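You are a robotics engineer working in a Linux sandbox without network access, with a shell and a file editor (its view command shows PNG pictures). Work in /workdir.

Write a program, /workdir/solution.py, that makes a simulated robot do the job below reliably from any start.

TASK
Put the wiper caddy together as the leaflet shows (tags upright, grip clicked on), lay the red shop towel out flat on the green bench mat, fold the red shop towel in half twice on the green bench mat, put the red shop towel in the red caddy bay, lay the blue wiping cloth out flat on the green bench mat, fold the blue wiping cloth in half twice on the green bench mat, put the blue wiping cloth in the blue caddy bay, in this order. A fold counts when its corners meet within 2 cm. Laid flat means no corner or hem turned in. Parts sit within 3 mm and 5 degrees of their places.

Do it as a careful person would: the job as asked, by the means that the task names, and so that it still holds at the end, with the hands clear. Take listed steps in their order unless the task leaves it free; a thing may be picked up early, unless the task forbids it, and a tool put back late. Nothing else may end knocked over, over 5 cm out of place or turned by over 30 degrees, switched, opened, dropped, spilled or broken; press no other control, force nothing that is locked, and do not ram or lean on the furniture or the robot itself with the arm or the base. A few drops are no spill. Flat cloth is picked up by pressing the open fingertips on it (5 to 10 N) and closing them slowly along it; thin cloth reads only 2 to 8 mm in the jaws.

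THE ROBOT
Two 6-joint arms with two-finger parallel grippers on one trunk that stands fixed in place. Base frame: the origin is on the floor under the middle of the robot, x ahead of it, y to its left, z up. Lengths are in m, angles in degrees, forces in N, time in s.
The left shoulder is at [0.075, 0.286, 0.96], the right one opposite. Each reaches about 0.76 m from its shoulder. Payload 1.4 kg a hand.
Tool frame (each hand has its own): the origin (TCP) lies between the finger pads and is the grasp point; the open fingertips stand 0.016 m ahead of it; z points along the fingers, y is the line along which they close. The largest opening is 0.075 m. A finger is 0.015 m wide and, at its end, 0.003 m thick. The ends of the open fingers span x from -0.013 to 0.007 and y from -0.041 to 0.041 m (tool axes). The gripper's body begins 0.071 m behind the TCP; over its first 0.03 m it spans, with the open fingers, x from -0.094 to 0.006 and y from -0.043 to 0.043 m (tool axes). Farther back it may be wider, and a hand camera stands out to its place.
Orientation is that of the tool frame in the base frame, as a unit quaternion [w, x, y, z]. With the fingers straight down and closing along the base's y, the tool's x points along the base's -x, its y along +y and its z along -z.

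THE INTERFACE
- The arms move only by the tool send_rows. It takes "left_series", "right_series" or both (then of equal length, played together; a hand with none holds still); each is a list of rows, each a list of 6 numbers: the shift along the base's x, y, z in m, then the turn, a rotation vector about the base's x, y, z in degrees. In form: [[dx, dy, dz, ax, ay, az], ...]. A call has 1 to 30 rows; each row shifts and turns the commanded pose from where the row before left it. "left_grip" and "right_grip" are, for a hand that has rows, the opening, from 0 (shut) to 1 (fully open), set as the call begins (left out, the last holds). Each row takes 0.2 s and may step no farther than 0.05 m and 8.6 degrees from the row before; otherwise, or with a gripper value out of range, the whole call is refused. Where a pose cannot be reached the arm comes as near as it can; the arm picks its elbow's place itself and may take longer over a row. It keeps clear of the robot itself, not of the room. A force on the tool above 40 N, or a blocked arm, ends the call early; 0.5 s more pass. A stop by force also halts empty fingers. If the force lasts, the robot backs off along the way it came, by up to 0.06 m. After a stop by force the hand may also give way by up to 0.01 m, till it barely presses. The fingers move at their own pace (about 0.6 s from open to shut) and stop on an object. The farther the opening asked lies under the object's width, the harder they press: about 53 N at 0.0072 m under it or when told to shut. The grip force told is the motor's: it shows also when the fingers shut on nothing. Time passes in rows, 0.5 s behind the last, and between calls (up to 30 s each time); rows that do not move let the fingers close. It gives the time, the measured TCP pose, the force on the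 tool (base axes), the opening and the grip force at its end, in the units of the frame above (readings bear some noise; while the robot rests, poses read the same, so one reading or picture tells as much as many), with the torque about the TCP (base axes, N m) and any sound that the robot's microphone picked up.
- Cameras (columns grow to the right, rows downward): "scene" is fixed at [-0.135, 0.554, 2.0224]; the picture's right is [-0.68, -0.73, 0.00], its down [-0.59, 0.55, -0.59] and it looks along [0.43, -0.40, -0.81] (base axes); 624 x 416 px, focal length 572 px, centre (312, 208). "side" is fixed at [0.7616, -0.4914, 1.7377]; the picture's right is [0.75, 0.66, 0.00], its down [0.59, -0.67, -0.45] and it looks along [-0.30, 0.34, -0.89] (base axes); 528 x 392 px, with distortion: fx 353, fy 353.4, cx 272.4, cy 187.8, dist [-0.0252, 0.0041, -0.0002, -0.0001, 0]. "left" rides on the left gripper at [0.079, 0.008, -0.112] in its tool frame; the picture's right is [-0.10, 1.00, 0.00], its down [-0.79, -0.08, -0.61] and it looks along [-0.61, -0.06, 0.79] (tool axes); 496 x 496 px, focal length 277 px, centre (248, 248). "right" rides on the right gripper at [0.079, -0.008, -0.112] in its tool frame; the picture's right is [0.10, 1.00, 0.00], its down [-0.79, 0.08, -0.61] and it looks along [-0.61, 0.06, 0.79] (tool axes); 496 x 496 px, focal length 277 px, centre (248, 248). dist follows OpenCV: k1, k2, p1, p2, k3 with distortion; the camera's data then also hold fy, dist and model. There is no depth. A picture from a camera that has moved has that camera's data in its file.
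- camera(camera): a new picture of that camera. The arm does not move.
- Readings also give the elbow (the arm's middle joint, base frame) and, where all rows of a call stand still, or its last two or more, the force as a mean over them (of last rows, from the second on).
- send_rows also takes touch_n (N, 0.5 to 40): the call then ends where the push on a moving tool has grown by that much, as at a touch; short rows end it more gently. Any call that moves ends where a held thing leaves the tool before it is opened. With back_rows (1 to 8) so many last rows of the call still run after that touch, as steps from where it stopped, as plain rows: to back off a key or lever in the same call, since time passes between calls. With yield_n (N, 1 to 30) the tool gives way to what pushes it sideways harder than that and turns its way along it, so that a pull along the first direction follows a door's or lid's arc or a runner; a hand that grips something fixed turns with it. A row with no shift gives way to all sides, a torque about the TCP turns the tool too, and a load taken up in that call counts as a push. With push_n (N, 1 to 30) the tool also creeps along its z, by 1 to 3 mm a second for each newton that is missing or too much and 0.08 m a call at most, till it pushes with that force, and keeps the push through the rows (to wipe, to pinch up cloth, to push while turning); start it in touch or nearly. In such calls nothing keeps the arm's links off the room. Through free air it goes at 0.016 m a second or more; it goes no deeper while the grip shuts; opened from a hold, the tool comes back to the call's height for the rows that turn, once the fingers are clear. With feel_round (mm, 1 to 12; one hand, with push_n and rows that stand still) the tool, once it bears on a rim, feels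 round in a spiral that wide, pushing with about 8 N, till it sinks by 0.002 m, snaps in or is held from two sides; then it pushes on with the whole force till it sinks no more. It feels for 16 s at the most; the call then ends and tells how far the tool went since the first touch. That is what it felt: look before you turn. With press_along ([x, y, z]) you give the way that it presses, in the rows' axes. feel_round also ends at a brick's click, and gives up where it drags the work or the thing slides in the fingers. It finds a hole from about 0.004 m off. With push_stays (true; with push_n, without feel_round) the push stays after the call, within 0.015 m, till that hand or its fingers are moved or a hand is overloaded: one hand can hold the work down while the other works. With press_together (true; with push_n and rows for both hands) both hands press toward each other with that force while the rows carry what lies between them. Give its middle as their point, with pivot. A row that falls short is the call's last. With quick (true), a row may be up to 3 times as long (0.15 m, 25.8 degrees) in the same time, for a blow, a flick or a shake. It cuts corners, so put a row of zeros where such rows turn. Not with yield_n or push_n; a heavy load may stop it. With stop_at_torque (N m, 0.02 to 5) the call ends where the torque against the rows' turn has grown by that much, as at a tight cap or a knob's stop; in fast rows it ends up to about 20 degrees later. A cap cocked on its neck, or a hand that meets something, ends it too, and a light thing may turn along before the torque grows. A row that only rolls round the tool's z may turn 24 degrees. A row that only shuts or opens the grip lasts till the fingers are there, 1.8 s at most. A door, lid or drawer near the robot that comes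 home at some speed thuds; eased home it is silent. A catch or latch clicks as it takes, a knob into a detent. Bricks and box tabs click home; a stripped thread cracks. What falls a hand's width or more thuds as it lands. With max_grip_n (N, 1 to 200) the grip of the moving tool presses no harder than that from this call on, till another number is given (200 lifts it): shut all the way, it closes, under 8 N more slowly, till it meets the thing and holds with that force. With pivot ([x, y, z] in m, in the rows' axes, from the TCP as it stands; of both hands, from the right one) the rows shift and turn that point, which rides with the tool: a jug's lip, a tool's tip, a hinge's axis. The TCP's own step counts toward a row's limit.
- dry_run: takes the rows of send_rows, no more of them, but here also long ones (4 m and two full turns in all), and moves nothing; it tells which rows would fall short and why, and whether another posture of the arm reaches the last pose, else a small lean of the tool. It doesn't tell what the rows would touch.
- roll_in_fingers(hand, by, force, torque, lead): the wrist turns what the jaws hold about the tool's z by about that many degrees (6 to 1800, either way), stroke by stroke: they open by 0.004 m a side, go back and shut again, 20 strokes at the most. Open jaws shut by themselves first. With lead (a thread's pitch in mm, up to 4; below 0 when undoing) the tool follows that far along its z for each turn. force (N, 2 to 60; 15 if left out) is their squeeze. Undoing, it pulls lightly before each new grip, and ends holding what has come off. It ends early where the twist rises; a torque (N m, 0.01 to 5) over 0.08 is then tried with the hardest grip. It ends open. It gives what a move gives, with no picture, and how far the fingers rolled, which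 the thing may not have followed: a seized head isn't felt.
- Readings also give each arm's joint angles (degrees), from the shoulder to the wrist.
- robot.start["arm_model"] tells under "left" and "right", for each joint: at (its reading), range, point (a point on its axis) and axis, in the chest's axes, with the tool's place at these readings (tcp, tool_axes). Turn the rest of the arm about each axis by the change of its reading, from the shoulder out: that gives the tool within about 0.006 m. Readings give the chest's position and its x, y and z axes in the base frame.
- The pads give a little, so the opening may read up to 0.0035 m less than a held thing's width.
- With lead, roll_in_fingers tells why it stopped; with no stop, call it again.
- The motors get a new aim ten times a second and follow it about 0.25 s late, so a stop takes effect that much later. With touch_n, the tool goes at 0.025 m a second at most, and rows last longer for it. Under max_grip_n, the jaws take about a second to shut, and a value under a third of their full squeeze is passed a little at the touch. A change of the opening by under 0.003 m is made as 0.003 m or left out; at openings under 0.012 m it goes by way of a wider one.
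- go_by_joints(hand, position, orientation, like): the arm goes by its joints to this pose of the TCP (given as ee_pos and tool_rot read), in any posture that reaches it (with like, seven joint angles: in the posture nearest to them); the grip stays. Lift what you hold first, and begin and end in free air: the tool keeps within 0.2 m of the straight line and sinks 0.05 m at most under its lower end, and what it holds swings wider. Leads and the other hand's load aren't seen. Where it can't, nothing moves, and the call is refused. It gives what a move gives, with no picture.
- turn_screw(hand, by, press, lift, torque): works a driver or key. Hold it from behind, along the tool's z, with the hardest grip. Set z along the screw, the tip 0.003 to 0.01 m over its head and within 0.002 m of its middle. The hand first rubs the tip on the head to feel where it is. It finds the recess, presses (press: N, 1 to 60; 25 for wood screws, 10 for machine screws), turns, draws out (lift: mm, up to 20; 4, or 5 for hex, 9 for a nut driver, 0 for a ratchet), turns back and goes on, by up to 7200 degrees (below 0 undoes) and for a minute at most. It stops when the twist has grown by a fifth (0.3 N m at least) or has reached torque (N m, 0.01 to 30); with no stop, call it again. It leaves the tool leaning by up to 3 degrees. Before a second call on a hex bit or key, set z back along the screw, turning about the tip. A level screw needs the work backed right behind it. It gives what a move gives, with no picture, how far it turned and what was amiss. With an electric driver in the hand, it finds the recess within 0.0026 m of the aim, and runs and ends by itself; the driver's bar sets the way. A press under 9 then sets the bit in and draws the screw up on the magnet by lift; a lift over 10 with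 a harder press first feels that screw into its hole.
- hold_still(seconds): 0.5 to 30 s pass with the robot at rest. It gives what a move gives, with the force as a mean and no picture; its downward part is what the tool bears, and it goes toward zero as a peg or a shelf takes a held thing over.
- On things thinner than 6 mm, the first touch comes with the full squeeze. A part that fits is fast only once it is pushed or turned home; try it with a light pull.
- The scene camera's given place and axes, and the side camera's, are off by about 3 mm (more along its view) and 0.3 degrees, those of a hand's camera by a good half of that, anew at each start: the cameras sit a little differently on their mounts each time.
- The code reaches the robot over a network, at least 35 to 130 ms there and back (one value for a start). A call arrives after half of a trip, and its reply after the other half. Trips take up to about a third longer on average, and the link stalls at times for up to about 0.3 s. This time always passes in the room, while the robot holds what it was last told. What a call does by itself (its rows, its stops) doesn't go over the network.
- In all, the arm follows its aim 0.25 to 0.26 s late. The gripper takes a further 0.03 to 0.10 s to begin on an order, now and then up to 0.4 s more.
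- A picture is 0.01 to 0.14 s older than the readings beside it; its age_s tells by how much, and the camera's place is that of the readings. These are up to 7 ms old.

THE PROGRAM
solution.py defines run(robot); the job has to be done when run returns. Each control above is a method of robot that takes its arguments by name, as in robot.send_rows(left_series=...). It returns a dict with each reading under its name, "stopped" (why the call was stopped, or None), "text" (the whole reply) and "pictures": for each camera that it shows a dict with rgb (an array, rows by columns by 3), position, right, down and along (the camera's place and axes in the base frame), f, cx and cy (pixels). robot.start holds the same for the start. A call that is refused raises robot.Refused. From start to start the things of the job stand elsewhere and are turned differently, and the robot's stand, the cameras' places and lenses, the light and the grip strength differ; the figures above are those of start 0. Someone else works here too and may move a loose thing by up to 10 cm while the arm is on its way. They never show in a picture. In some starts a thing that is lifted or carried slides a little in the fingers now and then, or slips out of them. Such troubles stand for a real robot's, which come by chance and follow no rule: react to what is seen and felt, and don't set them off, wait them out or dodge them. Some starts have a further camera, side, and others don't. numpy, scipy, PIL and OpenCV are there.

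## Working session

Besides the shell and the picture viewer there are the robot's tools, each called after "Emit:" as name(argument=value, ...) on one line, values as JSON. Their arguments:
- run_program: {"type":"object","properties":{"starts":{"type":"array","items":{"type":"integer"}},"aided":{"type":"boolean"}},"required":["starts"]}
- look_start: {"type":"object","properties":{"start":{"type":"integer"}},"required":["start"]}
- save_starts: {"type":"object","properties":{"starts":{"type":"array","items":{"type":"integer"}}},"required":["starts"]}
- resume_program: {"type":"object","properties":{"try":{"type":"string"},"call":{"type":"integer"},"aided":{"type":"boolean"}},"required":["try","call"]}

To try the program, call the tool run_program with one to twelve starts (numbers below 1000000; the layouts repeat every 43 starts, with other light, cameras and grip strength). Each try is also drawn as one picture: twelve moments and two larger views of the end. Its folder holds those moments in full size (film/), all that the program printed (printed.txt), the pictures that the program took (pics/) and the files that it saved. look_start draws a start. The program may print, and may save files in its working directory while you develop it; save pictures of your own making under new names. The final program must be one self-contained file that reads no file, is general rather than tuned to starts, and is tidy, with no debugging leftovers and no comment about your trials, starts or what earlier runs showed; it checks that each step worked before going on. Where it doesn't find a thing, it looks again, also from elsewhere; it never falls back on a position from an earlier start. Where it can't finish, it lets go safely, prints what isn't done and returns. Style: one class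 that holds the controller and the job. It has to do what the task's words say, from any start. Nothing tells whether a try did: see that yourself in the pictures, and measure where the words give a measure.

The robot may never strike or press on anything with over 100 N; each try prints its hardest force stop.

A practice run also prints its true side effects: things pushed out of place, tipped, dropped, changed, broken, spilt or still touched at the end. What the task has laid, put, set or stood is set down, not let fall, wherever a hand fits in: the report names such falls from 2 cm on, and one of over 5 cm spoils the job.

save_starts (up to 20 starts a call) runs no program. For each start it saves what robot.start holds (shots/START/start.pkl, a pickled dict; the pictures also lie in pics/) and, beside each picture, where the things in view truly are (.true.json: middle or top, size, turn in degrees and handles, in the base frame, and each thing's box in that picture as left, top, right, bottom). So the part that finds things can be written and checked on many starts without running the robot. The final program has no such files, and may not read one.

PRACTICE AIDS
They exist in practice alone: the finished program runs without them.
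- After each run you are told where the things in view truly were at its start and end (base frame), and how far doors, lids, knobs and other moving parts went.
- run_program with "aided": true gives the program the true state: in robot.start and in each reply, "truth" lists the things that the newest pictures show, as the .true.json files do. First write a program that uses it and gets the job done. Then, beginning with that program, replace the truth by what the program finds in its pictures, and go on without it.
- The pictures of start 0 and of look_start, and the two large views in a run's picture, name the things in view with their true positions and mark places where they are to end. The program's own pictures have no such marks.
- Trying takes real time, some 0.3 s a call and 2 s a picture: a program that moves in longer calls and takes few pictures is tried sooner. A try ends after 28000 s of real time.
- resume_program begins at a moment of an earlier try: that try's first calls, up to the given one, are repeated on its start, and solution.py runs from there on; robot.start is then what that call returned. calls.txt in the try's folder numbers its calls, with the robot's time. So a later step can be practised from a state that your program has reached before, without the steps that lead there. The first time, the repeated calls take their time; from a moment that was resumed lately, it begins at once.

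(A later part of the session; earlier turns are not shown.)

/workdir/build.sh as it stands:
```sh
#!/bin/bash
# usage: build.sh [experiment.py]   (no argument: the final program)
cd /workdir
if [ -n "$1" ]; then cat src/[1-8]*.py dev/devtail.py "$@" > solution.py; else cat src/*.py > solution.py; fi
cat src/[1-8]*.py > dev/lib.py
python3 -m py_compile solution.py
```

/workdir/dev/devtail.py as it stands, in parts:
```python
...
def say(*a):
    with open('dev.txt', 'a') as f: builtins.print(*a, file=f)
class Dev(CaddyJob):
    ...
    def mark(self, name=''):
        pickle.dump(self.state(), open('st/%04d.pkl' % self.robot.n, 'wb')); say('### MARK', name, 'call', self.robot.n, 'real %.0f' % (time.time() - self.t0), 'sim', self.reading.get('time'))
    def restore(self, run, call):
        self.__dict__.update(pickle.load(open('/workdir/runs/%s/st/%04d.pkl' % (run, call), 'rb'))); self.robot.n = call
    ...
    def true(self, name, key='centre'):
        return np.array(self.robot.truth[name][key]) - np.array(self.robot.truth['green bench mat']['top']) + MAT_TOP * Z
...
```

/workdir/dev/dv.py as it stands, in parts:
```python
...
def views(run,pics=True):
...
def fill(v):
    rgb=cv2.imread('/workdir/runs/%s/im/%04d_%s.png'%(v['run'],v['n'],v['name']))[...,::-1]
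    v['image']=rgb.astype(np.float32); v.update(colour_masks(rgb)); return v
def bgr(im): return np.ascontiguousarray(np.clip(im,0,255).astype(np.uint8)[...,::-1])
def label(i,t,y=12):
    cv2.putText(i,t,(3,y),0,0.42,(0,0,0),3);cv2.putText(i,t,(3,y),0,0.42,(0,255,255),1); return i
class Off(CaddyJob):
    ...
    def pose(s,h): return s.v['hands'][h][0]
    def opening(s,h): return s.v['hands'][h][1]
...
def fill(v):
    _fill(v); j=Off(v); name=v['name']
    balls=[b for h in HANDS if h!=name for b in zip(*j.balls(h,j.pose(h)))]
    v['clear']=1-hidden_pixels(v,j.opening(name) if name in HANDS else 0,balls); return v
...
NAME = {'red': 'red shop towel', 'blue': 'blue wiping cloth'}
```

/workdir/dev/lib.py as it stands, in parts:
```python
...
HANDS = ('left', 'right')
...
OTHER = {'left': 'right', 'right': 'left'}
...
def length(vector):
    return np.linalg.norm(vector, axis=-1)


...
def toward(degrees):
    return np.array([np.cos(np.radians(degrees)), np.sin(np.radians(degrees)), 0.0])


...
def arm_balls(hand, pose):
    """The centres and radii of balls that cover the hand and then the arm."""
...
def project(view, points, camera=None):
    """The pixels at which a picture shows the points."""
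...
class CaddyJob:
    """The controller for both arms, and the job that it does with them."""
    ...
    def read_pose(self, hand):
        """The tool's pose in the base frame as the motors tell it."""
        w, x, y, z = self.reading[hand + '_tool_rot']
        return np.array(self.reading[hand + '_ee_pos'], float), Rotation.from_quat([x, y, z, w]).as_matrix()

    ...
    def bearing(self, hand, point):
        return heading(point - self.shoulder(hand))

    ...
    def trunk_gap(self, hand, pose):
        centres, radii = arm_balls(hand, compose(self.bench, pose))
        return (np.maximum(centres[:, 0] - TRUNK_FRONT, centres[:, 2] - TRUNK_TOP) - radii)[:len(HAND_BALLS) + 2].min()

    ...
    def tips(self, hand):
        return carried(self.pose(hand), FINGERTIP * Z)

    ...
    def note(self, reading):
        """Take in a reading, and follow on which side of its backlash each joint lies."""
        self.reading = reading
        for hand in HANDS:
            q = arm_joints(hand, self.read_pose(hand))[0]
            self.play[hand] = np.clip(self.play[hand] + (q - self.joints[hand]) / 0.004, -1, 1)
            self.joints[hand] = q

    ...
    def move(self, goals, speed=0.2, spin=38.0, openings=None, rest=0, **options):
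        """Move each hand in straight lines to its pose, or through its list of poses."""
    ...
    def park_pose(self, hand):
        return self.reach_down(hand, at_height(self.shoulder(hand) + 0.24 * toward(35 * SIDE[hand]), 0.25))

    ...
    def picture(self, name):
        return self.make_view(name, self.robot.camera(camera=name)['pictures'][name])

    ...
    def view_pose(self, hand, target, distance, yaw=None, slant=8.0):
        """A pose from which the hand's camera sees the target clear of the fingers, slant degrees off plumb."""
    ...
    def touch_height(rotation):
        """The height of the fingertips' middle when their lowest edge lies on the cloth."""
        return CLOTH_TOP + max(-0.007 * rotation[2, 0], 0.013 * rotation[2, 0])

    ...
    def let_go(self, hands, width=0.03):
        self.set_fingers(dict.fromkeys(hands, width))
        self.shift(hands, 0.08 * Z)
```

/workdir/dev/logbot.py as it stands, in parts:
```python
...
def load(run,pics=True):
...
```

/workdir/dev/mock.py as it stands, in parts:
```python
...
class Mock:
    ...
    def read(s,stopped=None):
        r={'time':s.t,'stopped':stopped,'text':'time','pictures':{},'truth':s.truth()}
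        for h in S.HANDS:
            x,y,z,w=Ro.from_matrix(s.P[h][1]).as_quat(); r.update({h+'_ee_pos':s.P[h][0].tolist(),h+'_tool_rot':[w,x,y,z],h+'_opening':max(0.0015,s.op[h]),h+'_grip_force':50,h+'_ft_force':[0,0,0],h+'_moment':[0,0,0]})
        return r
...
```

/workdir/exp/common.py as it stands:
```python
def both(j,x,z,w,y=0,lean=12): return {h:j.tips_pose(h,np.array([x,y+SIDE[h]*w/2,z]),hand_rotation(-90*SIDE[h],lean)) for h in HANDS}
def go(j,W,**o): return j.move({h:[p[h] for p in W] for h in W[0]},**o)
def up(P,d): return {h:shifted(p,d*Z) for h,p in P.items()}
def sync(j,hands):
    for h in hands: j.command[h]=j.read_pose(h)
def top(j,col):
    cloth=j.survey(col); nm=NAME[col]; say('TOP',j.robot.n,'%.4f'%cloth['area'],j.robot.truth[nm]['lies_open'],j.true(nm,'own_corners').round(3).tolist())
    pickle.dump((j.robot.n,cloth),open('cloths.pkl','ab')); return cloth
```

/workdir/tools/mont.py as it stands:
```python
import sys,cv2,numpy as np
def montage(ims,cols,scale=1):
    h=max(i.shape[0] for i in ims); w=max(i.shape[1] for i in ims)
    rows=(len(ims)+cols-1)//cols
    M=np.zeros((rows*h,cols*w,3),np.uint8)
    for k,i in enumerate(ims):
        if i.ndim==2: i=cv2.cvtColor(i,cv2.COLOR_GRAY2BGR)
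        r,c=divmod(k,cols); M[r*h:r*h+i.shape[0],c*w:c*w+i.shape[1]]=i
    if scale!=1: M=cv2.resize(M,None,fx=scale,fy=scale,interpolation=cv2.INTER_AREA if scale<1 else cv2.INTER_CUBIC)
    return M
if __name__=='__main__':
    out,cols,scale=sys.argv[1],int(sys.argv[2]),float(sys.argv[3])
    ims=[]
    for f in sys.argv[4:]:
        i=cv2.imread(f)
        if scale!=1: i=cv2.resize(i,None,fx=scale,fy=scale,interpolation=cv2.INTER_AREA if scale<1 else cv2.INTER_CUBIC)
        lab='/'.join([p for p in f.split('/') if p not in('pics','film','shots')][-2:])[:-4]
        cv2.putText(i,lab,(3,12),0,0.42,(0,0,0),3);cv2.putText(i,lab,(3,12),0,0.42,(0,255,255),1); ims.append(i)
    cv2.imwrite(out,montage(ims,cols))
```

```bash
cd /workdir; cut -c1-230 runs/013_start5/dev.txt; ls runs/013_start5/im
```

```text
C hold [[-0.039, 0.146, 0.317], [-0.046, -0.115, 0.306], [-0.033, -0.144, 0.146], [-0.038, 0.074, 0.116]]
C hold [[-0.039, 0.146, 0.317], [-0.046, -0.115, 0.306], [-0.033, -0.144, 0.146], [-0.038, 0.073, 0.116]]
C hold [[-0.039, 0.146, 0.317], [-0.046, -0.115, 0.306], [-0.033, -0.144, 0.146], [-0.038, 0.073, 0.116]]
130 go 2r 4s t=199 | l [-1.1, 127.9, 336.6] e[1.3, -1.5, 1.7] F[1.7, -3.8, 1.7] op 2.4/57 | r [-2.2, -128.2, 336.7] e[0.6, 1.6, 1.7] F[1.9, 3.3, 1.8] op 3.2/56  
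131 go 12r 13s t=202 | l [-0.1, 129.2, 330.6] e[2.3, -0.1, -3.9] F[-3.4, -1.7, -3.1] op 2.4/56 | r [0.0, -127.2, 332.8] e[2.9, 2.5, -2.1] F[2.5, 3.5, 1.2] op 3.1/57 {'quick': True} 
C shake x [[0.013, 0.147, 0.312], [0.009, -0.115, 0.303], [-0.001, -0.162, 0.14], [-0.134, 0.031, 0.215]]
134 go 12r 17s t=206 | l [0.6, 129.7, 332.3] e[3.0, 0.3, -3.1] F[-2.5, -1.1, -2.2] op 2.6/56 | r [0.1, -127.5, 332.5] e[2.9, 2.6, -2.5] F[-1.1, 1.5, -2.3] op 3.1/55 {'quick': True} 
C shake x [[0.014, 0.147, 0.313], [0.009, -0.115, 0.302], [0.019, -0.147, 0.141], [-0.131, -0.005, 0.224]]
137 go 19r 22s t=211 | l [1.5, 129.3, 335.1] e[3.9, -0.1, 0.1] F[-1.4, -0.8, -3.9] op 2.6/56 | r [2.0, -128.8, 334.9] e[5.0, 0.6, 0.0] F[2.9, 2.8, 1.6] op 2.9/56 {'quick': True} 
C shake z [[0.015, 0.146, 0.316], [0.011, -0.116, 0.305], [0.02, -0.146, 0.143], [0.02, 0.077, 0.116]]
140 go 19r 20s t=216 | l [1.1, 129.0, 336.2] e[3.5, -0.4, 1.5] F[1.8, -2.5, 1.2] op 2.4/56 | r [1.4, -128.9, 335.9] e[4.2, 1.2, 1.0] F[-0.8, 0.7, -1.2] op 2.7/56 {'quick': True} 
C shake z [[0.013, 0.146, 0.315], [0.011, -0.116, 0.305], [0.022, -0.147, 0.145], [0.02, 0.077, 0.117]]
143 go 12r 15s t=219 | l [-0.2, 129.1, 331.6] e[2.3, -0.6, -3.6] F[-1.6, -1.1, -3.1] op 2.4/56 | r [-1.5, -129.8, 332.9] e[1.2, 0.5, -2.1] F[-2.1, 1.6, -2.5] op 2.9/56 {'quick': True} 
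C shake x [[0.01, 0.146, 0.309], [0.008, -0.116, 0.302], [0.018, -0.155, 0.144], [-0.124, -0.006, 0.233]]
146 go 12r 12s t=223 | l [-2.2, 130.5, 332.4] e[0.2, 1.0, -2.3] F[-2.4, -0.4, -2.7] op 2.4/56 | r [-1.0, -129.7, 333.2] e[1.8, 0.2, -1.8] F[-2.4, 1.8, -2.5] op 2.9/56 {'quick': True} 
C shake x [[0.006, 0.147, 0.31], [0.008, -0.115, 0.303], [0.029, -0.147, 0.145], [-0.124, -0.029, 0.23]]
150 go 35r 41s t=232 | l [95.1, 129.7, 333.0] e[0.2, -0.3, -1.8] F[2.8, -3.0, 2.4] op 2.4/56 | r [95.8, -129.3, 332.1] e[1.5, 0.0, -2.0] F[2.1, 1.9, 1.0] op 2.7/56  
C drag [[0.106, 0.146, 0.309], [0.11, -0.11, 0.299], [0.125, -0.137, 0.142], [0.108, 0.078, 0.117]]
154 go 43r 38s t=242 | l [95.1, 129.3, 334.2] e[0.1, -0.9, 0.1] F[-2.4, -1.2, -2.3] op 2.4/56 | r [96.6, -130.6, 332.7] e[1.9, -0.1, -1.4] F[-0.7, 2.2, -0.6] op 2.7/56  
C drag [[0.105, 0.145, 0.311], [0.109, -0.11, 0.299], [0.116, -0.148, 0.141], [0.099, 0.081, 0.123]]
158 go 47r 43s t=253 | l [94.3, 130.0, 333.8] e[-0.7, -0.2, -0.3] F[-2.7, -0.3, -2.9] op 2.4/57 | r [96.1, -130.7, 333.3] e[1.4, -0.2, -0.8] F[-2.9, 0.4, -2.2] op 2.7/56  
C drag [[0.104, 0.145, 0.311], [0.109, -0.109, 0.3], [0.116, -0.153, 0.145], [0.105, 0.081, 0.118]]
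0125_scene.png
0126_side.png
0132_scene.png
0133_side.png
0135_scene.png
0136_side.png
0138_scene.png
0139_side.png
0141_scene.png
0142_side.png
0144_scene.png
0145_side.png
0147_scene.png
0148_side.png
0151_scene.png
0152_side.png
0155_scene.png
0156_side.png
0159_scene.png
0160_side.png
```

```bash
cd /workdir && cat > dev/crop.py <<'E'
"""crop.py run cols size x y z half n..."""
from dv import *
V=views(sys.argv[1],False); S=int(sys.argv[3]); p=np.array(sys.argv[4:7],float); half=float(sys.argv[7]); ims=[]
for n in map(int,sys.argv[8:]):
    v=fill(V[n]); c=project(v,p); r=half/((p-v['camera'][0])@v['camera'][1][:,2])*v['focus'][0]; k=S/2/r
    ims.append(label(cv2.warpAffine(bgr(v['image']),np.array([[k,0,S/2-k*c[0]],[0,k,S/2-k*c[1]]]),(S,S),flags=cv2.INTER_CUBIC),'%d %s'%(n,v['name'])))
cv2.imwrite('/workdir/v/a.png',montage(ims,int(sys.argv[2])))
E
python3 dev/crop.py 013_start5 4 340 0 0 0.2 0.2 125 126 132 133 144 145 159 160
```

```text
(no output)
```

View /workdir/v/a.png

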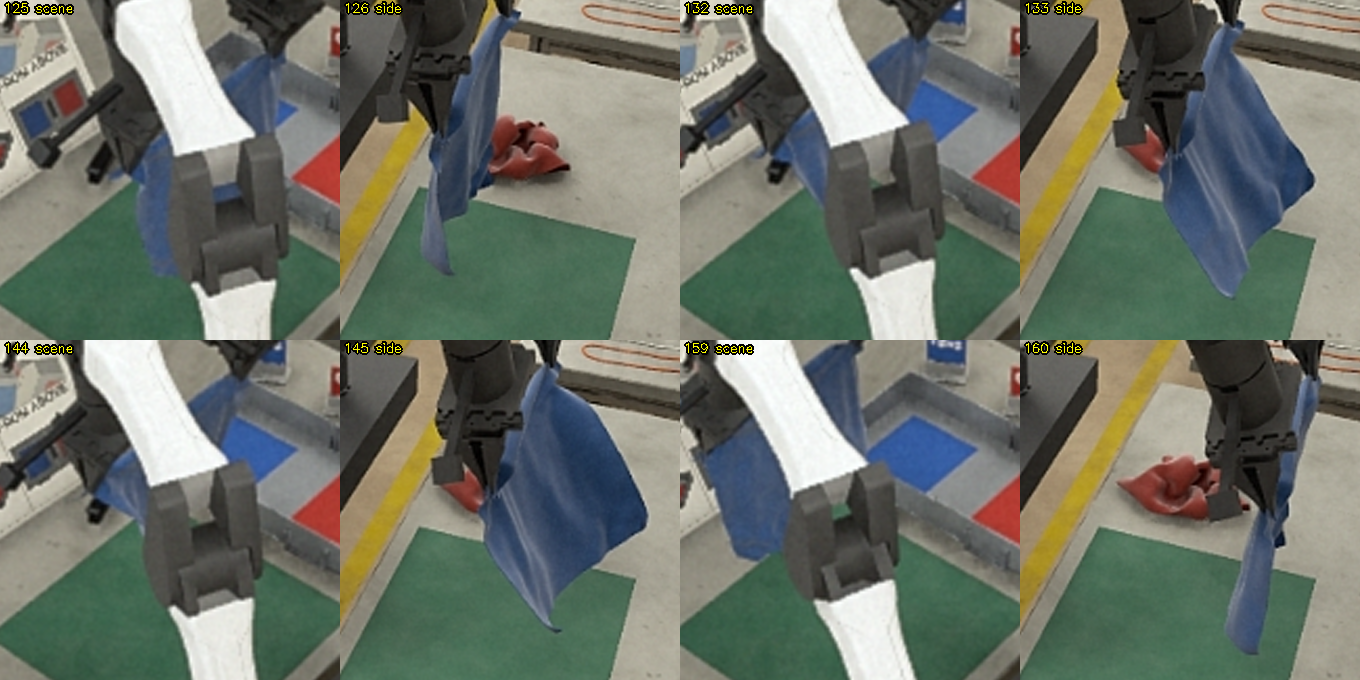

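```bash
cd /workdir && cat > exp/e8.py <<'E'
def C(j,t): say('C',t,j.true(j.nm,'own_corners').round(3).tolist())
def run(robot):
    j=Dev(robot); j.restore('012_start5',116); j.robot.n=124; sync(j,HANDS)
    w=0.25
    go(j,[both(j,0.18,0.29,w),both(j,0.18,0.245,w),both(j,0.13,0.205,w),both(j,-0.06,0.04,w),both(j,-0.1,0.012,w)],speed=0.18)
    j.let_go(HANDS); top(j,'blue')
    for k,p in enumerate(j.true(j.nm,'own_corners')):
        h='left' if p[1]>0 else 'right'
        j.move({h:j.view_pose(h,p,0.2,None,10),OTHER[h]:j.park_pose(OTHER[h])},openings={h:0.075}); j.picture(h); say('PIC',j.robot.n)
    j.mark()
E
./build.sh exp/common.py exp/e8.py
```

```text
(no output)
```

Emit:
resume_program(try="012_start5", call=124, aided=true)

```text
start 5: the program ran to its end; ended at 213 s after 16 calls; force stops 0; side effects: none; picture: runs/014_start5/film.png
truly, at the start (base frame, m): divider middle [0.345, -0.498, 0.788], turned -18.0 degrees; red tag middle [0.503, -0.491, 0.781], turned 26.0 degrees; blue tag middle [0.649, -0.48, 0.781], turned 24.0 degrees; carry grip middle [0.64, -0.113, 0.753], turned -71.0 degrees; red shop towel middle [0.369, 0.295, 0.758], its own corners [[0.407, 0.318, 0.741], [0.469, 0.277, 0.746], [0.279, 0.305, 0.741], [0.321, 0.371, 0.741]], 28% lying open; green bench mat top [0.425, 0.0, 0.742], turned -90.0 degrees; red caddy bay top [0.368, -0.305, 0.744], turned -90.0 degrees; blue wiping cloth middle [0.628, 0.333, 0.756], its own corners [[0.552, 0.291, 0.741], [0.594, 0.234, 0.763], [0.634, 0.239, 0.745], [0.624, 0.455, 0.741]], 23% lying open; blue caddy bay top [0.562, -0.305, 0.744], turned -90.0 degrees; divider stand middle [0.345, -0.498, 0.753], turned -18.0 degrees; first tag stand middle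 [0.503, -0.491, 0.753], turned 26.0 degrees; wiper caddy middle [0.465, -0.301, 0.765], turned -90.0 degrees; second tag stand middle [0.649, -0.48, 0.753], turned 24.0 degrees
truly, at the end (base frame, m): divider middle [0.345, -0.498, 0.788], turned -18.0 degrees; red tag middle [0.503, -0.491, 0.781], turned 26.0 degrees; blue tag middle [0.649, -0.48, 0.781], turned 24.0 degrees; carry grip middle [0.64, -0.113, 0.753], turned -71.0 degrees; red shop towel middle [0.369, 0.295, 0.758], its own corners [[0.407, 0.318, 0.741], [0.469, 0.277, 0.746], [0.279, 0.305, 0.741], [0.321, 0.371, 0.741]], 28% lying open; green bench mat top [0.425, 0.0, 0.742], turned -90.0 degrees; red caddy bay top [0.368, -0.305, 0.744], turned -90.0 degrees; blue wiping cloth middle [0.398, -0.012, 0.745], its own corners [[0.334, 0.149, 0.755], [0.349, -0.109, 0.749], [0.498, -0.171, 0.751], [0.533, 0.081, 0.759]], 79% lying open; blue caddy bay top [0.562, -0.305, 0.744], turned -90.0 degrees; divider stand middle [0.345, -0.498, 0.753], turned -18.0 degrees; leaflet middle [0.796, 0.03, 0.873], turned -93.0 degrees; first tag stand middle [0.503, -0.491, 0.753], turned 26.0 degrees; wiper caddy middle [0.465, -0.301, 0.765], turned -90.0 degrees
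```

```bash
cd /workdir; grep -E 'TOP|PIC|MARK' runs/014_start5/dev.txt; cat > dev/t11.py <<'E'
from dv import *
V=views(sys.argv[1],False); ims=[]; S=480
for k,n in enumerate(sorted(V)[-4:]):
    v=fill(V[n]); p=true(v,NAME['blue'],'own_corners')[k]; c=project(v,p); kk=S/260
    im=bgr(v['image']); im=cv2.warpAffine(im,np.array([[kk,0,S/2-kk*c[0]],[0,kk,S/2-kk*c[1]]]),(S,S),flags=cv2.INTER_CUBIC); cv2.circle(im,(S//2,S//2),3,(0,255,255),1); ims.append(im)
cv2.imwrite('/workdir/v/a.png',montage(ims,2))
E
python3 dev/t11.py 014_start5
```

```text
TOP 132 0.0590 0.79 [[-0.091, 0.149, 0.015], [-0.076, -0.109, 0.009], [0.073, -0.171, 0.011], [0.108, 0.081, 0.019]]
PIC 134
PIC 136
PIC 138
PIC 140
### MARK  call 140 real 48 sim 212.8
```

View /workdir/v/a.png

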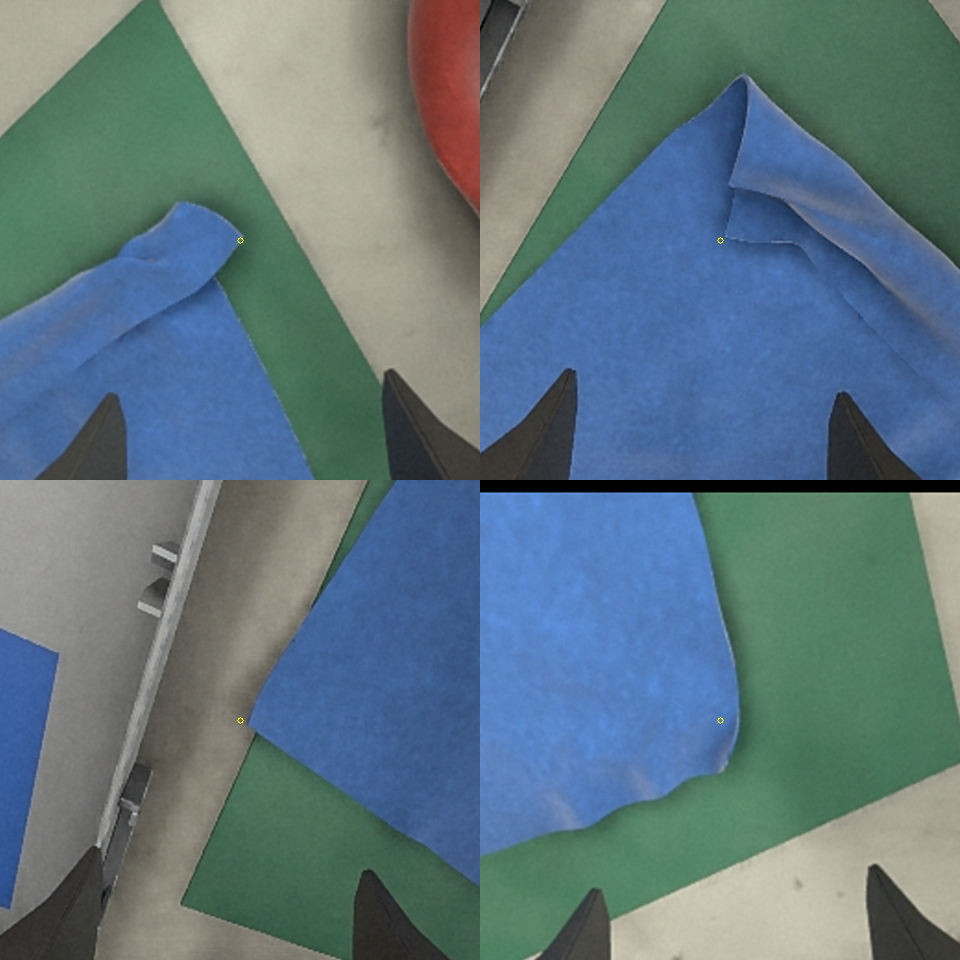

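```bash
cd /workdir && cat > dev/t12.py <<'E'
from dv import *
ims=[]
for run,a,b in (('012_start7',95,170),('012_start5',82,100),('012_start4',108,170)):
    V=views(run,False)
    for n,v in V.items():
        if 'tool' in v and v['tool'][0][2]<0.1 and a<=n<=b:
            fill(v); ims.append(label(cv2.resize(bgr(v['image'])[110:310,133:363],(184,160)),'%s/%d %s %.1f'%(run.split('start')[1],n,v['name'][0],v['hands'][v['name']][1]*1000)))
cv2.imwrite('/workdir/v/b.png',montage(ims,8))
E
python3 dev/t12.py; python3 dev/tops.py 012 0.0025 8 6 7 8 9 10 11
```

```text
(no output)
```

View /workdir/v/a.png

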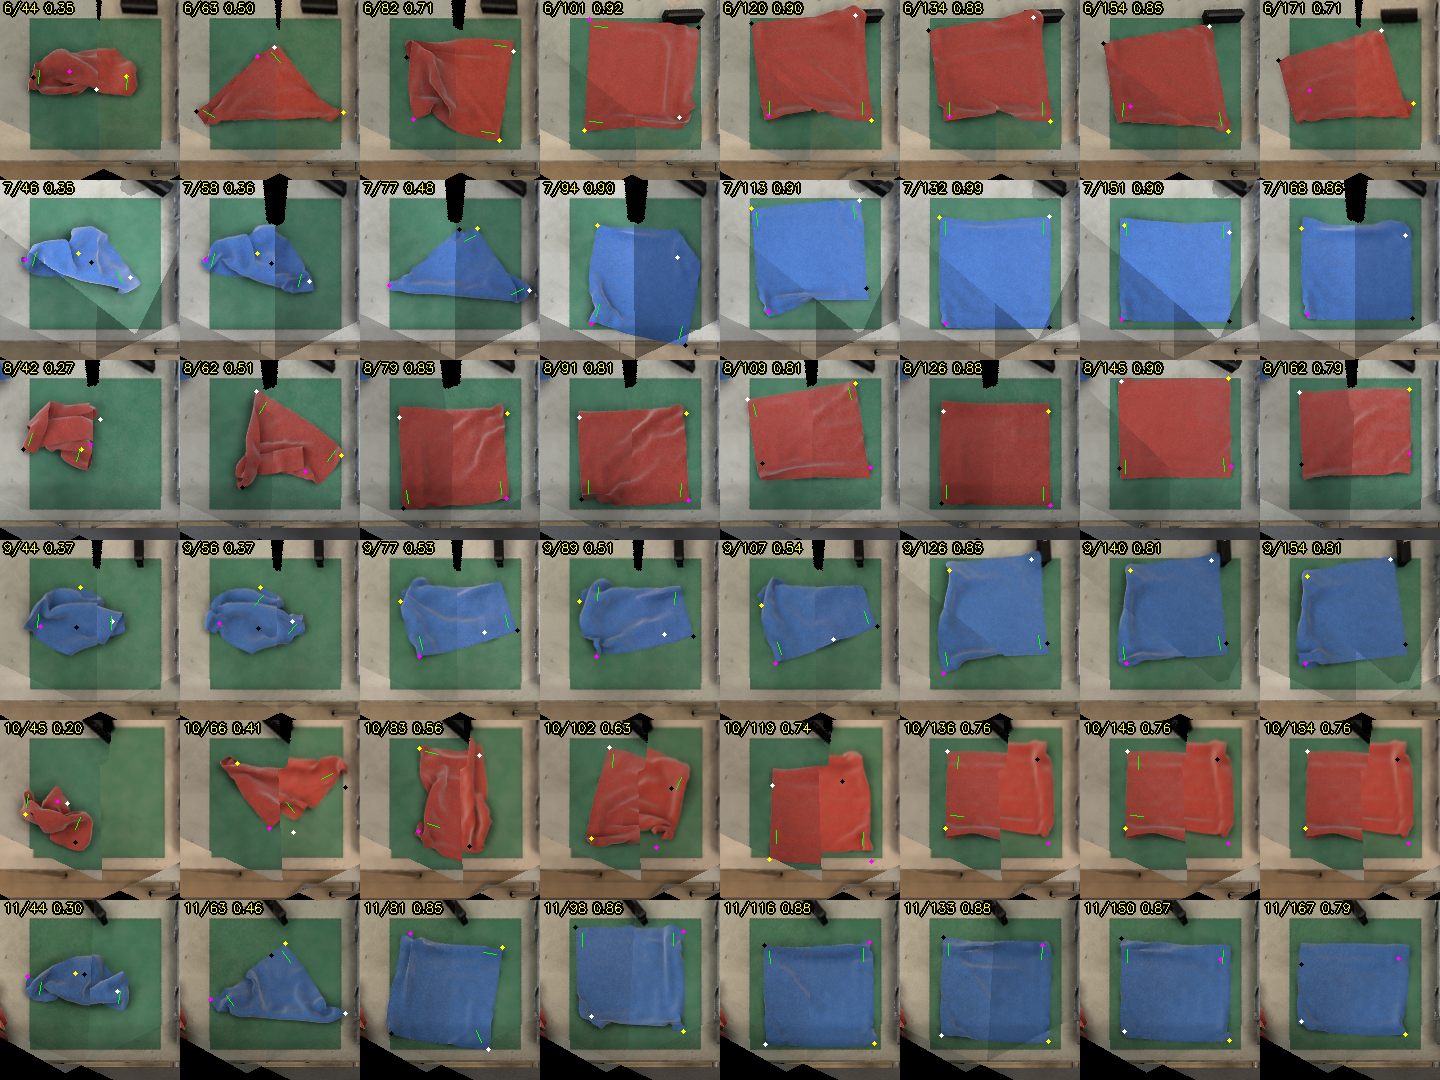

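View /workdir/v/b.png

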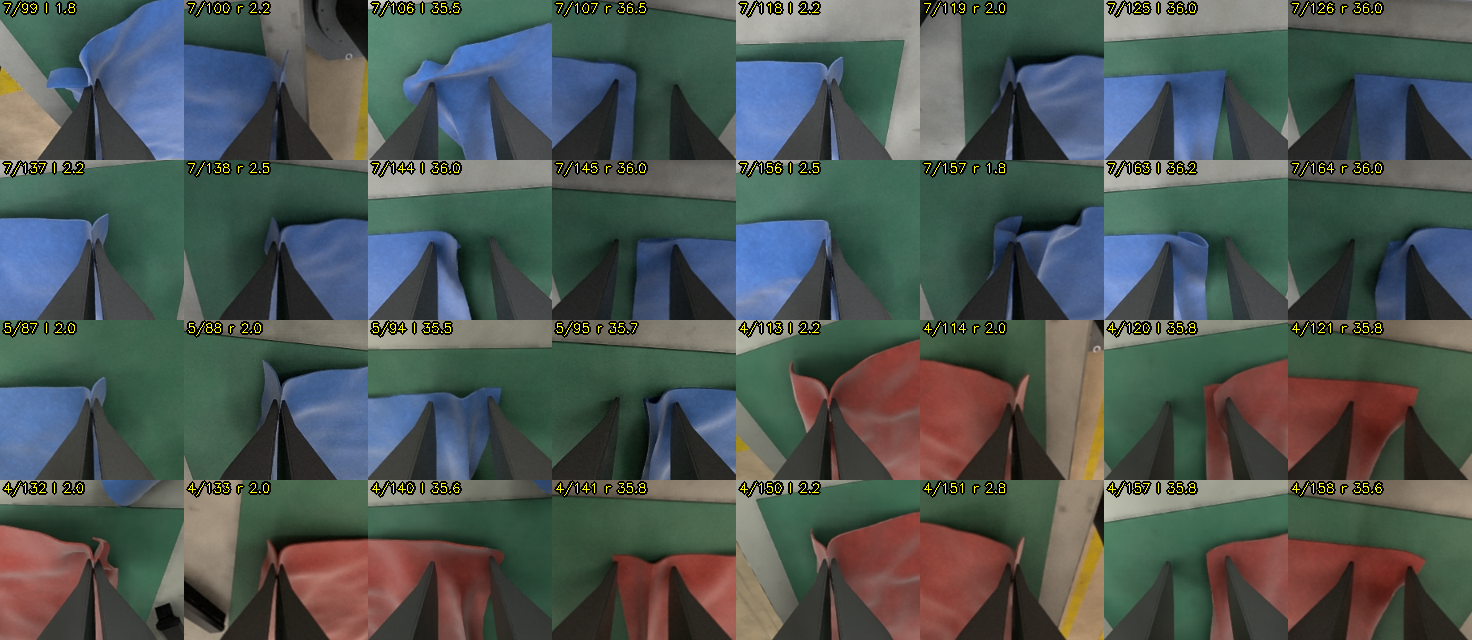

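```bash
cd /workdir && cat > dev/t12.py <<'E'
from dv import *
import re
ims=[]
for s in range(12):
    run='%s_start%d'%(sys.argv[1],s); V=views(run,False); lines=open('/workdir/runs/%s/dev.txt'%run).read().split('\n')
    for i,l in enumerate(lines):
        if l.startswith('PINCH') and 'False' in l:
            k=i-1
            while not lines[k].startswith(('PAIR','NO PAIR','VAR')): k-=1
            L=lines[k+1:i]; n=max(int(x.split()[0]) for x in L if x[0].isdigit())
            print(s,n,re.sub(r'[ .]|array','',lines[k].split(')] ')[-1]),' ; '.join(' '.join(a+'/'+b for a,b in re.findall(r'F\[.*?, .*?, (.*?)\] op ([\d.]+)',x)) if x[0].isdigit() else x[8:20]+x[60:120] for x in L))
            for m in (n+1,n+2):
                v=V.get(m)
                if v and v['hands'][v['name']][1]<0.0008:
                    fill(v); ims.append(label(cv2.resize(bgr(v['image'])[110:310,133:363],(184,160)),'%s/%d %s'%(s,m,v['name'][0])))
cv2.imwrite('/workdir/v/b.png',montage(ims,6))
E
python3 dev/t12.py 012
```

```text
1 105 [([-10,-0,0,-88]),([0,-0,0,92])] -0.3/35.9 -0.2/35.9 ; 9.2/35.9 10.2/35.9 ; 10.0/0.0 10.1/1.1 ; -1.1/0.0 -0.3/1.1
1 117 [([0,-0,0,-100]),([10,-2,0,80])] -0.5/35.9 1.2/35.9 ; 6.2/35.9 7.8/35.9 ; 6.1/0.0 7.6/2.4 ; -0.5/0.0 -0.2/2.4 ; 'stopped in he tool; the commanded pose is now the measured one']
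1 147 [([-10,1,0,-98]),([10,-1,0,82])] 0.6/35.9 0.9/35.9 ; 9.1/35.9 11.8/35.9 ; 8.6/0.0 8.1/2.2 ; -0.5/0.0 -1.2/2.2
2 66 [([-7,7,0,-133]),([15,-14,0,47])] 0.8/35.9 -0.1/35.9 ; 10.1/35.9 9.0/35.9 ; 9.2/0.0 10.4/2.7 ; 0.7/0.0 0.0/2.3 ; 'stopped in he tool; the commanded pose is now the measured one']
2 97 [([4,-9,0,27]),([4,-20,0,12])] 0.4/35.9 0.6/35.9 ; 4.9/35.9 4.0/35.9 ; "right hand rm can: row 4 (row 4: the arm would meet the robot's body; s ; 2.7/0.8 1.6/0.0 ; -0.5/0.8 0.0/0.0
2 111 [([5,-9,0,28]),([4,-20,0,13])] 1.0/35.9 0.8/35.9 ; 3.4/35.9 0.5/35.9 ; "right hand rm can: row 4 (row 4: the arm would meet the robot's body; s ; 2.8/2.0 1.5/0.0 ; -1.1/2.0 -0.7/0.0
2 125 [([0,-0,0,-89]),([10,0,-0,91])] -0.2/35.9 0.4/35.9 ; 8.6/35.9 6.4/35.9 ; 8.9/0.4 6.6/2.0 ; -0.8/0.0 0.3/2.0
3 67 [([-10,1,0,-95]),([10,-1,0,85])] 0.7/36.0 -0.5/36.0 ; 8.0/36.0 10.2/36.0 ; 7.6/1.7 10.3/0.0 ; 0.1/1.7 -0.4/0.0 ; 'stopped in the tool; the commanded pose is now the measured one']
4 83 [([-1,-10,0,-6]),([-1,-10,0,-6])] -0.6/36.1 0.0/36.1 ; 0.0/36.1 0.6/36.1 ; "left hand om can: row 3 (row 3: the arm would meet the robot's body; sh ; 0.7/0.0 1.7/2.0 ; -0.7/0.0 -0.5/2.0
6 124 [([-10,0,0,-91]),([10,-0,0,89])] 0.4/36.0 8.7/36.0 ; 8.0/36.0 17.8/36.0 ; 8.7/2.0 16.6/8.0 ; -0.1/2.0 -0.1/0.0 ; 'stopped in the tool; the commanded pose is now the measured one']
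7 50 [([-10,3,0,-105]),([0,-0,0,120])] 0.1/36.0 0.2/36.0 ; 8.4/36.0 7.5/36.0 ; 7.7/0.0 8.8/1.8 ; -1.3/0.0 -0.2/1.8 ; 'stopped in he tool; the commanded pose is now the measured one']
8 83 [([-10,-1,0,-84]),([10,1,-0,96])] 0.1/36.0 1.2/36.0 ; 8.6/36.0 10.7/36.0 ; 9.1/2.2 10.7/0.0 ; -1.3/2.2 0.2/0.0
9 48 [([-10,0,0,-91]),([20,-0,0,89])] 0.1/36.0 1.1/36.0 ; 9.0/35.9 9.1/36.0 ; 9.5/1.8 11.0/0.0 ; -1.2/1.8 -0.6/0.0
9 81 [([-10,-3,0,-75]),([10,3,-0,105])] 0.7/36.0 0.1/36.0 ; 5.6/36.0 8.9/36.0 ; 7.9/1.2 8.9/0.0 ; -0.2/1.1 -1.1/0.0 ; 'stopped in the tool; the commanded pose is now the measured one']
9 130 [([-10,-2,0,-79]),([10,2,-0,101])] -0.4/36.0 0.9/36.0 ; 8.4/35.9 8.7/36.0 ; 9.4/2.2 9.9/0.0 ; -0.9/2.0 -0.2/0.0
9 144 [([-10,-1,0,-84]),([10,1,-0,96])] 0.1/36.0 0.3/36.0 ; 10.0/36.0 9.9/36.0 ; 8.5/2.8 11.0/0.0 ; -0.1/2.8 -0.5/0.0 ; 'stopped in the tool; the commanded pose is now the measured one']
10 137 [([0,-0,0,88]),([-1,-30,0,-2])] 0.0/35.9 -0.6/35.9 ; 'left hand om can: row 22 (row 22: the arm would meet the other arm; sho
10 146 [([0,-0,0,88]),([-1,-30,0,-2])] -0.2/35.9 0.0/35.9 ; 'left hand om can: row 22 (row 22: the arm would meet the other arm; sho
```

View /workdir/v/b.png

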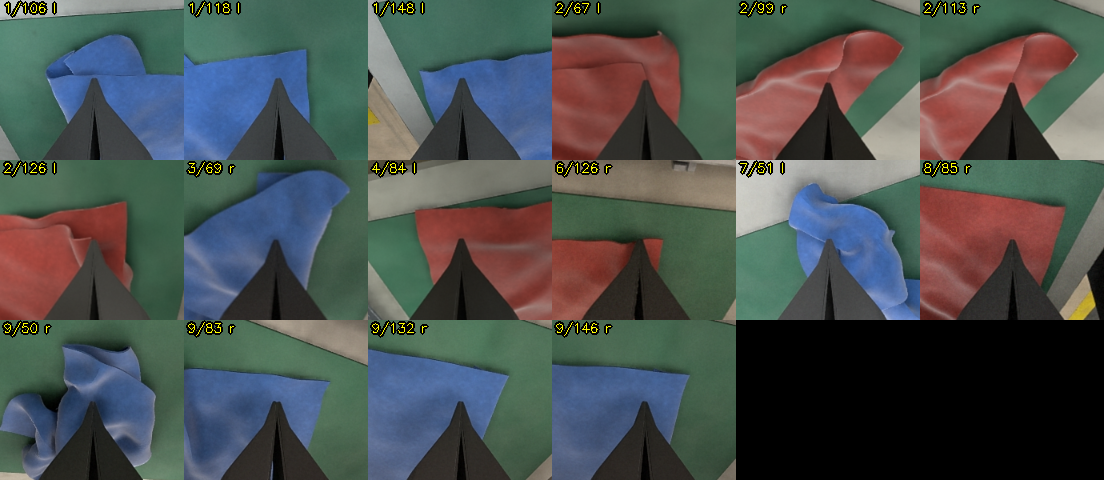

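```bash
cd /workdir && cat > dev/t13.py <<'E'
from dv import *
import re,glob
rows=[]
for s in range(12):
    run='/workdir/runs/%s_start%d'%(sys.argv[1],s); L={e[0]:e for e in load(run,False)}
    lines=open(run+'/dev.txt').read().split('\n'); marks=sorted(glob.glob(run+'/st/*.pkl'))
    for l in lines:
        if re.match(r'\d+ press ',l) and 'STOP' not in l:
            n=int(l.split()[0]); m=[f for f in marks if int(f[-8:-4])<n][-1]
            j=CaddyJob.__new__(CaddyJob); j.__dict__.update(pickle.load(open(m,'rb'))); T={h:[] for h in HANDS}
            for k in range(int(m[-8:-4])+1,n+3):
                if L[k][1]=='send_rows':
                    j.note(L[k][3])
                    if k>=n-1:
                        for h in HANDS:
                            R=j.pose(h)[1]; y=R[:,1]*np.sign(R[:,1]@toward(j.bearing(h,j.tips(h))))
                            T[h].append((np.degrees(np.arcsin(y[2])),j.tips(h)[2]*1000-j.touch_height(R)*1000,j.opening(h)*1000))
            for h in HANDS:
                if h+'_series' in L[n][2] and len(T[h])>=4: t=T[h]; rows.append((t[1][0],s,n,h[0],t[0][0],t[2][0],t[1][1],t[2][1],t[3][2]))
rows.sort()
print('miss'); 
for r in rows:
    if r[-1]<0.8: print('tilt %.1f s%d n%d %s before %.1f after %.1f z %.1f %.1f op %.1f'%r)
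print('ok',' '.join('%.1f'%r[0] for r in rows if r[-1]>=0.8))
a=np.array([[r[0],r[4],r[5],r[6],r[7]] for r in rows]); print(a.mean(0),a.std(0),np.corrcoef(a[:,0],a[:,1])[0,1])
E
python3 dev/t13.py 012
```

```text
miss
tilt -0.9 s1 n115 l before 0.2 after -1.2 z -6.9 -6.7 op 0.0
tilt -0.0 s1 n103 l before 0.3 after -1.9 z -0.2 -0.1 op 0.0
tilt 0.0 s8 n81 r before 0.3 after -0.6 z 1.5 1.2 op 0.0
tilt 0.1 s7 n48 l before 0.4 after 1.2 z 0.4 0.6 op 0.0
tilt 0.1 s1 n145 l before 0.4 after 0.5 z 1.2 0.6 op 0.0
tilt 0.2 s2 n64 l before 0.3 after -1.3 z 0.4 0.3 op 0.0
tilt 0.3 s9 n46 r before 0.4 after -1.1 z 2.3 2.3 op 0.0
tilt 0.4 s9 n128 r before 0.5 after -1.5 z 2.4 2.3 op 0.0
tilt 0.4 s3 n65 r before 0.3 after -1.2 z 1.8 1.6 op 0.0
tilt 0.5 s9 n142 r before 0.5 after -1.0 z 2.4 2.1 op 0.0
tilt 0.6 s2 n123 l before 0.3 after -0.0 z 1.3 0.5 op 0.0
tilt 0.6 s9 n79 r before 0.4 after 0.3 z 1.6 1.3 op 0.0
tilt 1.6 s6 n122 r before 3.2 after 0.5 z 1.3 1.3 op 0.0
ok -1.4 -1.1 -0.8 -0.8 -0.8 -0.7 -0.7 -0.6 -0.6 -0.6 -0.5 -0.5 -0.4 -0.4 -0.4 -0.4 -0.3 -0.3 -0.3 -0.3 -0.3 -0.3 -0.3 -0.3 -0.3 -0.3 -0.3 -0.2 -0.2 -0.2 -0.2 -0.2 -0.2 -0.2 -0.2 -0.2 -0.1 -0.1 -0.1 -0.1 -0.1 -0.1 -0.1 -0.1 -0.1 -0.1 -0.1 -0.1 -0.1 -0.1 -0.1 -0.0 -0.0 -0.0 -0.0 -0.0 -0.0 -0.0 0.0 0.0 0.0 0.0 0.0 0.0 0.0 0.0 0.0 0.1 0.1 0.1 0.1 0.1 0.1 0.1 0.1 0.1 0.1 0.1 0.1 0.1 0.1 0.1 0.1 0.1 0.1 0.1 0.2 0.2 0.2 0.2 0.2 0.2 0.2 0.2 0.2 0.2 0.2 0.2 0.2 0.2 0.2 0.2 0.3 0.3 0.3 0.3 0.3 0.3 0.3 0.3 0.3 0.3 0.3 0.3 0.3 0.3 0.3 0.3 0.3 0.3 0.3 0.3 0.3 0.4 0.4 0.4 0.4 0.4 0.4 0.4 0.4 0.4 0.4 0.4 0.4 0.4 0.4 0.4 0.4 0.5 0.5 0.5 0.5 0.5 0.5 0.6 0.6 0.6 0.6 0.6 0.7 0.7 0.9
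[ 0.0713  0.3229 -0.1874 -0.5861 -0.535 ] [0.3761 0.3182 0.9025 2.5568 2.6694] 0.4961690048348411
```

```bash
cd /workdir && cat > dev/t14.py <<'E'
from dv import *
import re,glob
for run in sorted(glob.glob('/workdir/runs/%s_start*'%sys.argv[1])):
    for n,name,kw,d,dt in load(run,False):
        if name=='send_rows' and ('would meet' in d['text'] or 'leant' in d['text']):
            j=CaddyJob.__new__(CaddyJob); j.reading=d; j.bench=(np.zeros(3),np.eye(3)); P={h:j.read_pose(h) for h in HANDS}
            t=[l for l in d['text'].split('\n') if 'would meet' in l or 'leant' in l]
            B=[arm_balls(h,P[h]) for h in HANDS]; D=length(B[0][0][:,None]-B[1][0][None])-B[0][1][:,None]-B[1][1][None]
            print(run[-7:],n,[x[:5]+x[72:190] for x in t],'trunk',[round(j.trunk_gap(h,P[h]),3) for h in HANDS],'gap %.3f'%D.min(),np.unravel_index(D.argmin(),D.shape),[P[h][0].round(3).tolist() for h in HANDS])
E
python3 dev/t14.py 012 | cut -c1-400
```

```text
start10 137 ['left : the arm would meet the other arm; short by 0.013 m and 4.0 degrees)'] trunk [np.float64(0.32), np.float64(0.046)] gap -0.015 (np.int64(17), np.int64(10)) [[0.531, 0.102, 0.826], [0.357, 0.118, 0.826]]
start10 142 ['right the arm would meet the other arm; short by 0.013 m and 0.0 degrees)'] trunk [np.float64(0.317), np.float64(0.046)] gap -0.019 (np.int64(17), np.int64(10)) [[0.526, 0.103, 0.827], [0.356, 0.116, 0.825]]
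start10 146 ['left : the arm would meet the other arm; short by 0.011 m and 3.0 degrees)'] trunk [np.float64(0.308), np.float64(0.044)] gap -0.001 (np.int64(17), np.int64(10)) [[0.518, 0.102, 0.837], [0.357, 0.116, 0.858]]
start10 151 ['right the arm would meet the other arm; short by 0.005 m and 0.0 degrees)'] trunk [np.float64(0.305), np.float64(0.041)] gap 0.003 (np.int64(17), np.int64(10)) [[0.516, 0.099, 0.889], [0.355, 0.114, 0.91]]
_start2 95 ["right the arm would meet the robot's body; short by 0.005 m and 1.0 degrees)"] trunk [np.float64(0.235), np.float64(0.009)] gap 0.024 (np.int64(17), np.int64(11)) [[0.507, 0.088, 0.761], [0.304, 0.112, 0.769]]
_start2 109 ["right the arm would meet the robot's body; short by 0.006 m and 1.0 degrees)"] trunk [np.float64(0.232), np.float64(0.007)] gap 0.024 (np.int64(9), np.int64(5)) [[0.502, 0.089, 0.761], [0.302, 0.111, 0.769]]
_start4 81 ["left the arm would meet the robot's body; short by 0.005 m and 0.0 degrees)"] trunk [np.float64(-0.01), np.float64(0.227)] gap 0.015 (np.int64(11), np.int64(17)) [[0.269, -0.148, 0.777], [0.501, -0.158, 0.76]]
_start6 84 ["left the arm would meet the robot's body; short by 0.005 m and 1.0 degrees)"] trunk [np.float64(0.008), np.float64(0.24)] gap 0.031 (np.int64(5), np.int64(9)) [[0.299, -0.075, 0.76], [0.517, -0.118, 0.761]]
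_start6 86 ["left the arm would meet the robot's body; short by 0.004 m and 0.0 degrees)"] trunk [np.float64(0.009), np.float64(0.238)] gap 0.029 (np.int64(5), np.int64(9)) [[0.3, -0.075, 0.761], [0.513, -0.119, 0.763]]
_start6 103 ["right the arm would meet the robot's body; short by 0.005 m and 1.0 degrees)"] trunk [np.float64(0.254), np.float64(0.014)] gap 0.029 (np.int64(17), np.int64(11)) [[0.557, 0.093, 0.756], [0.321, 0.099, 0.761]]
```

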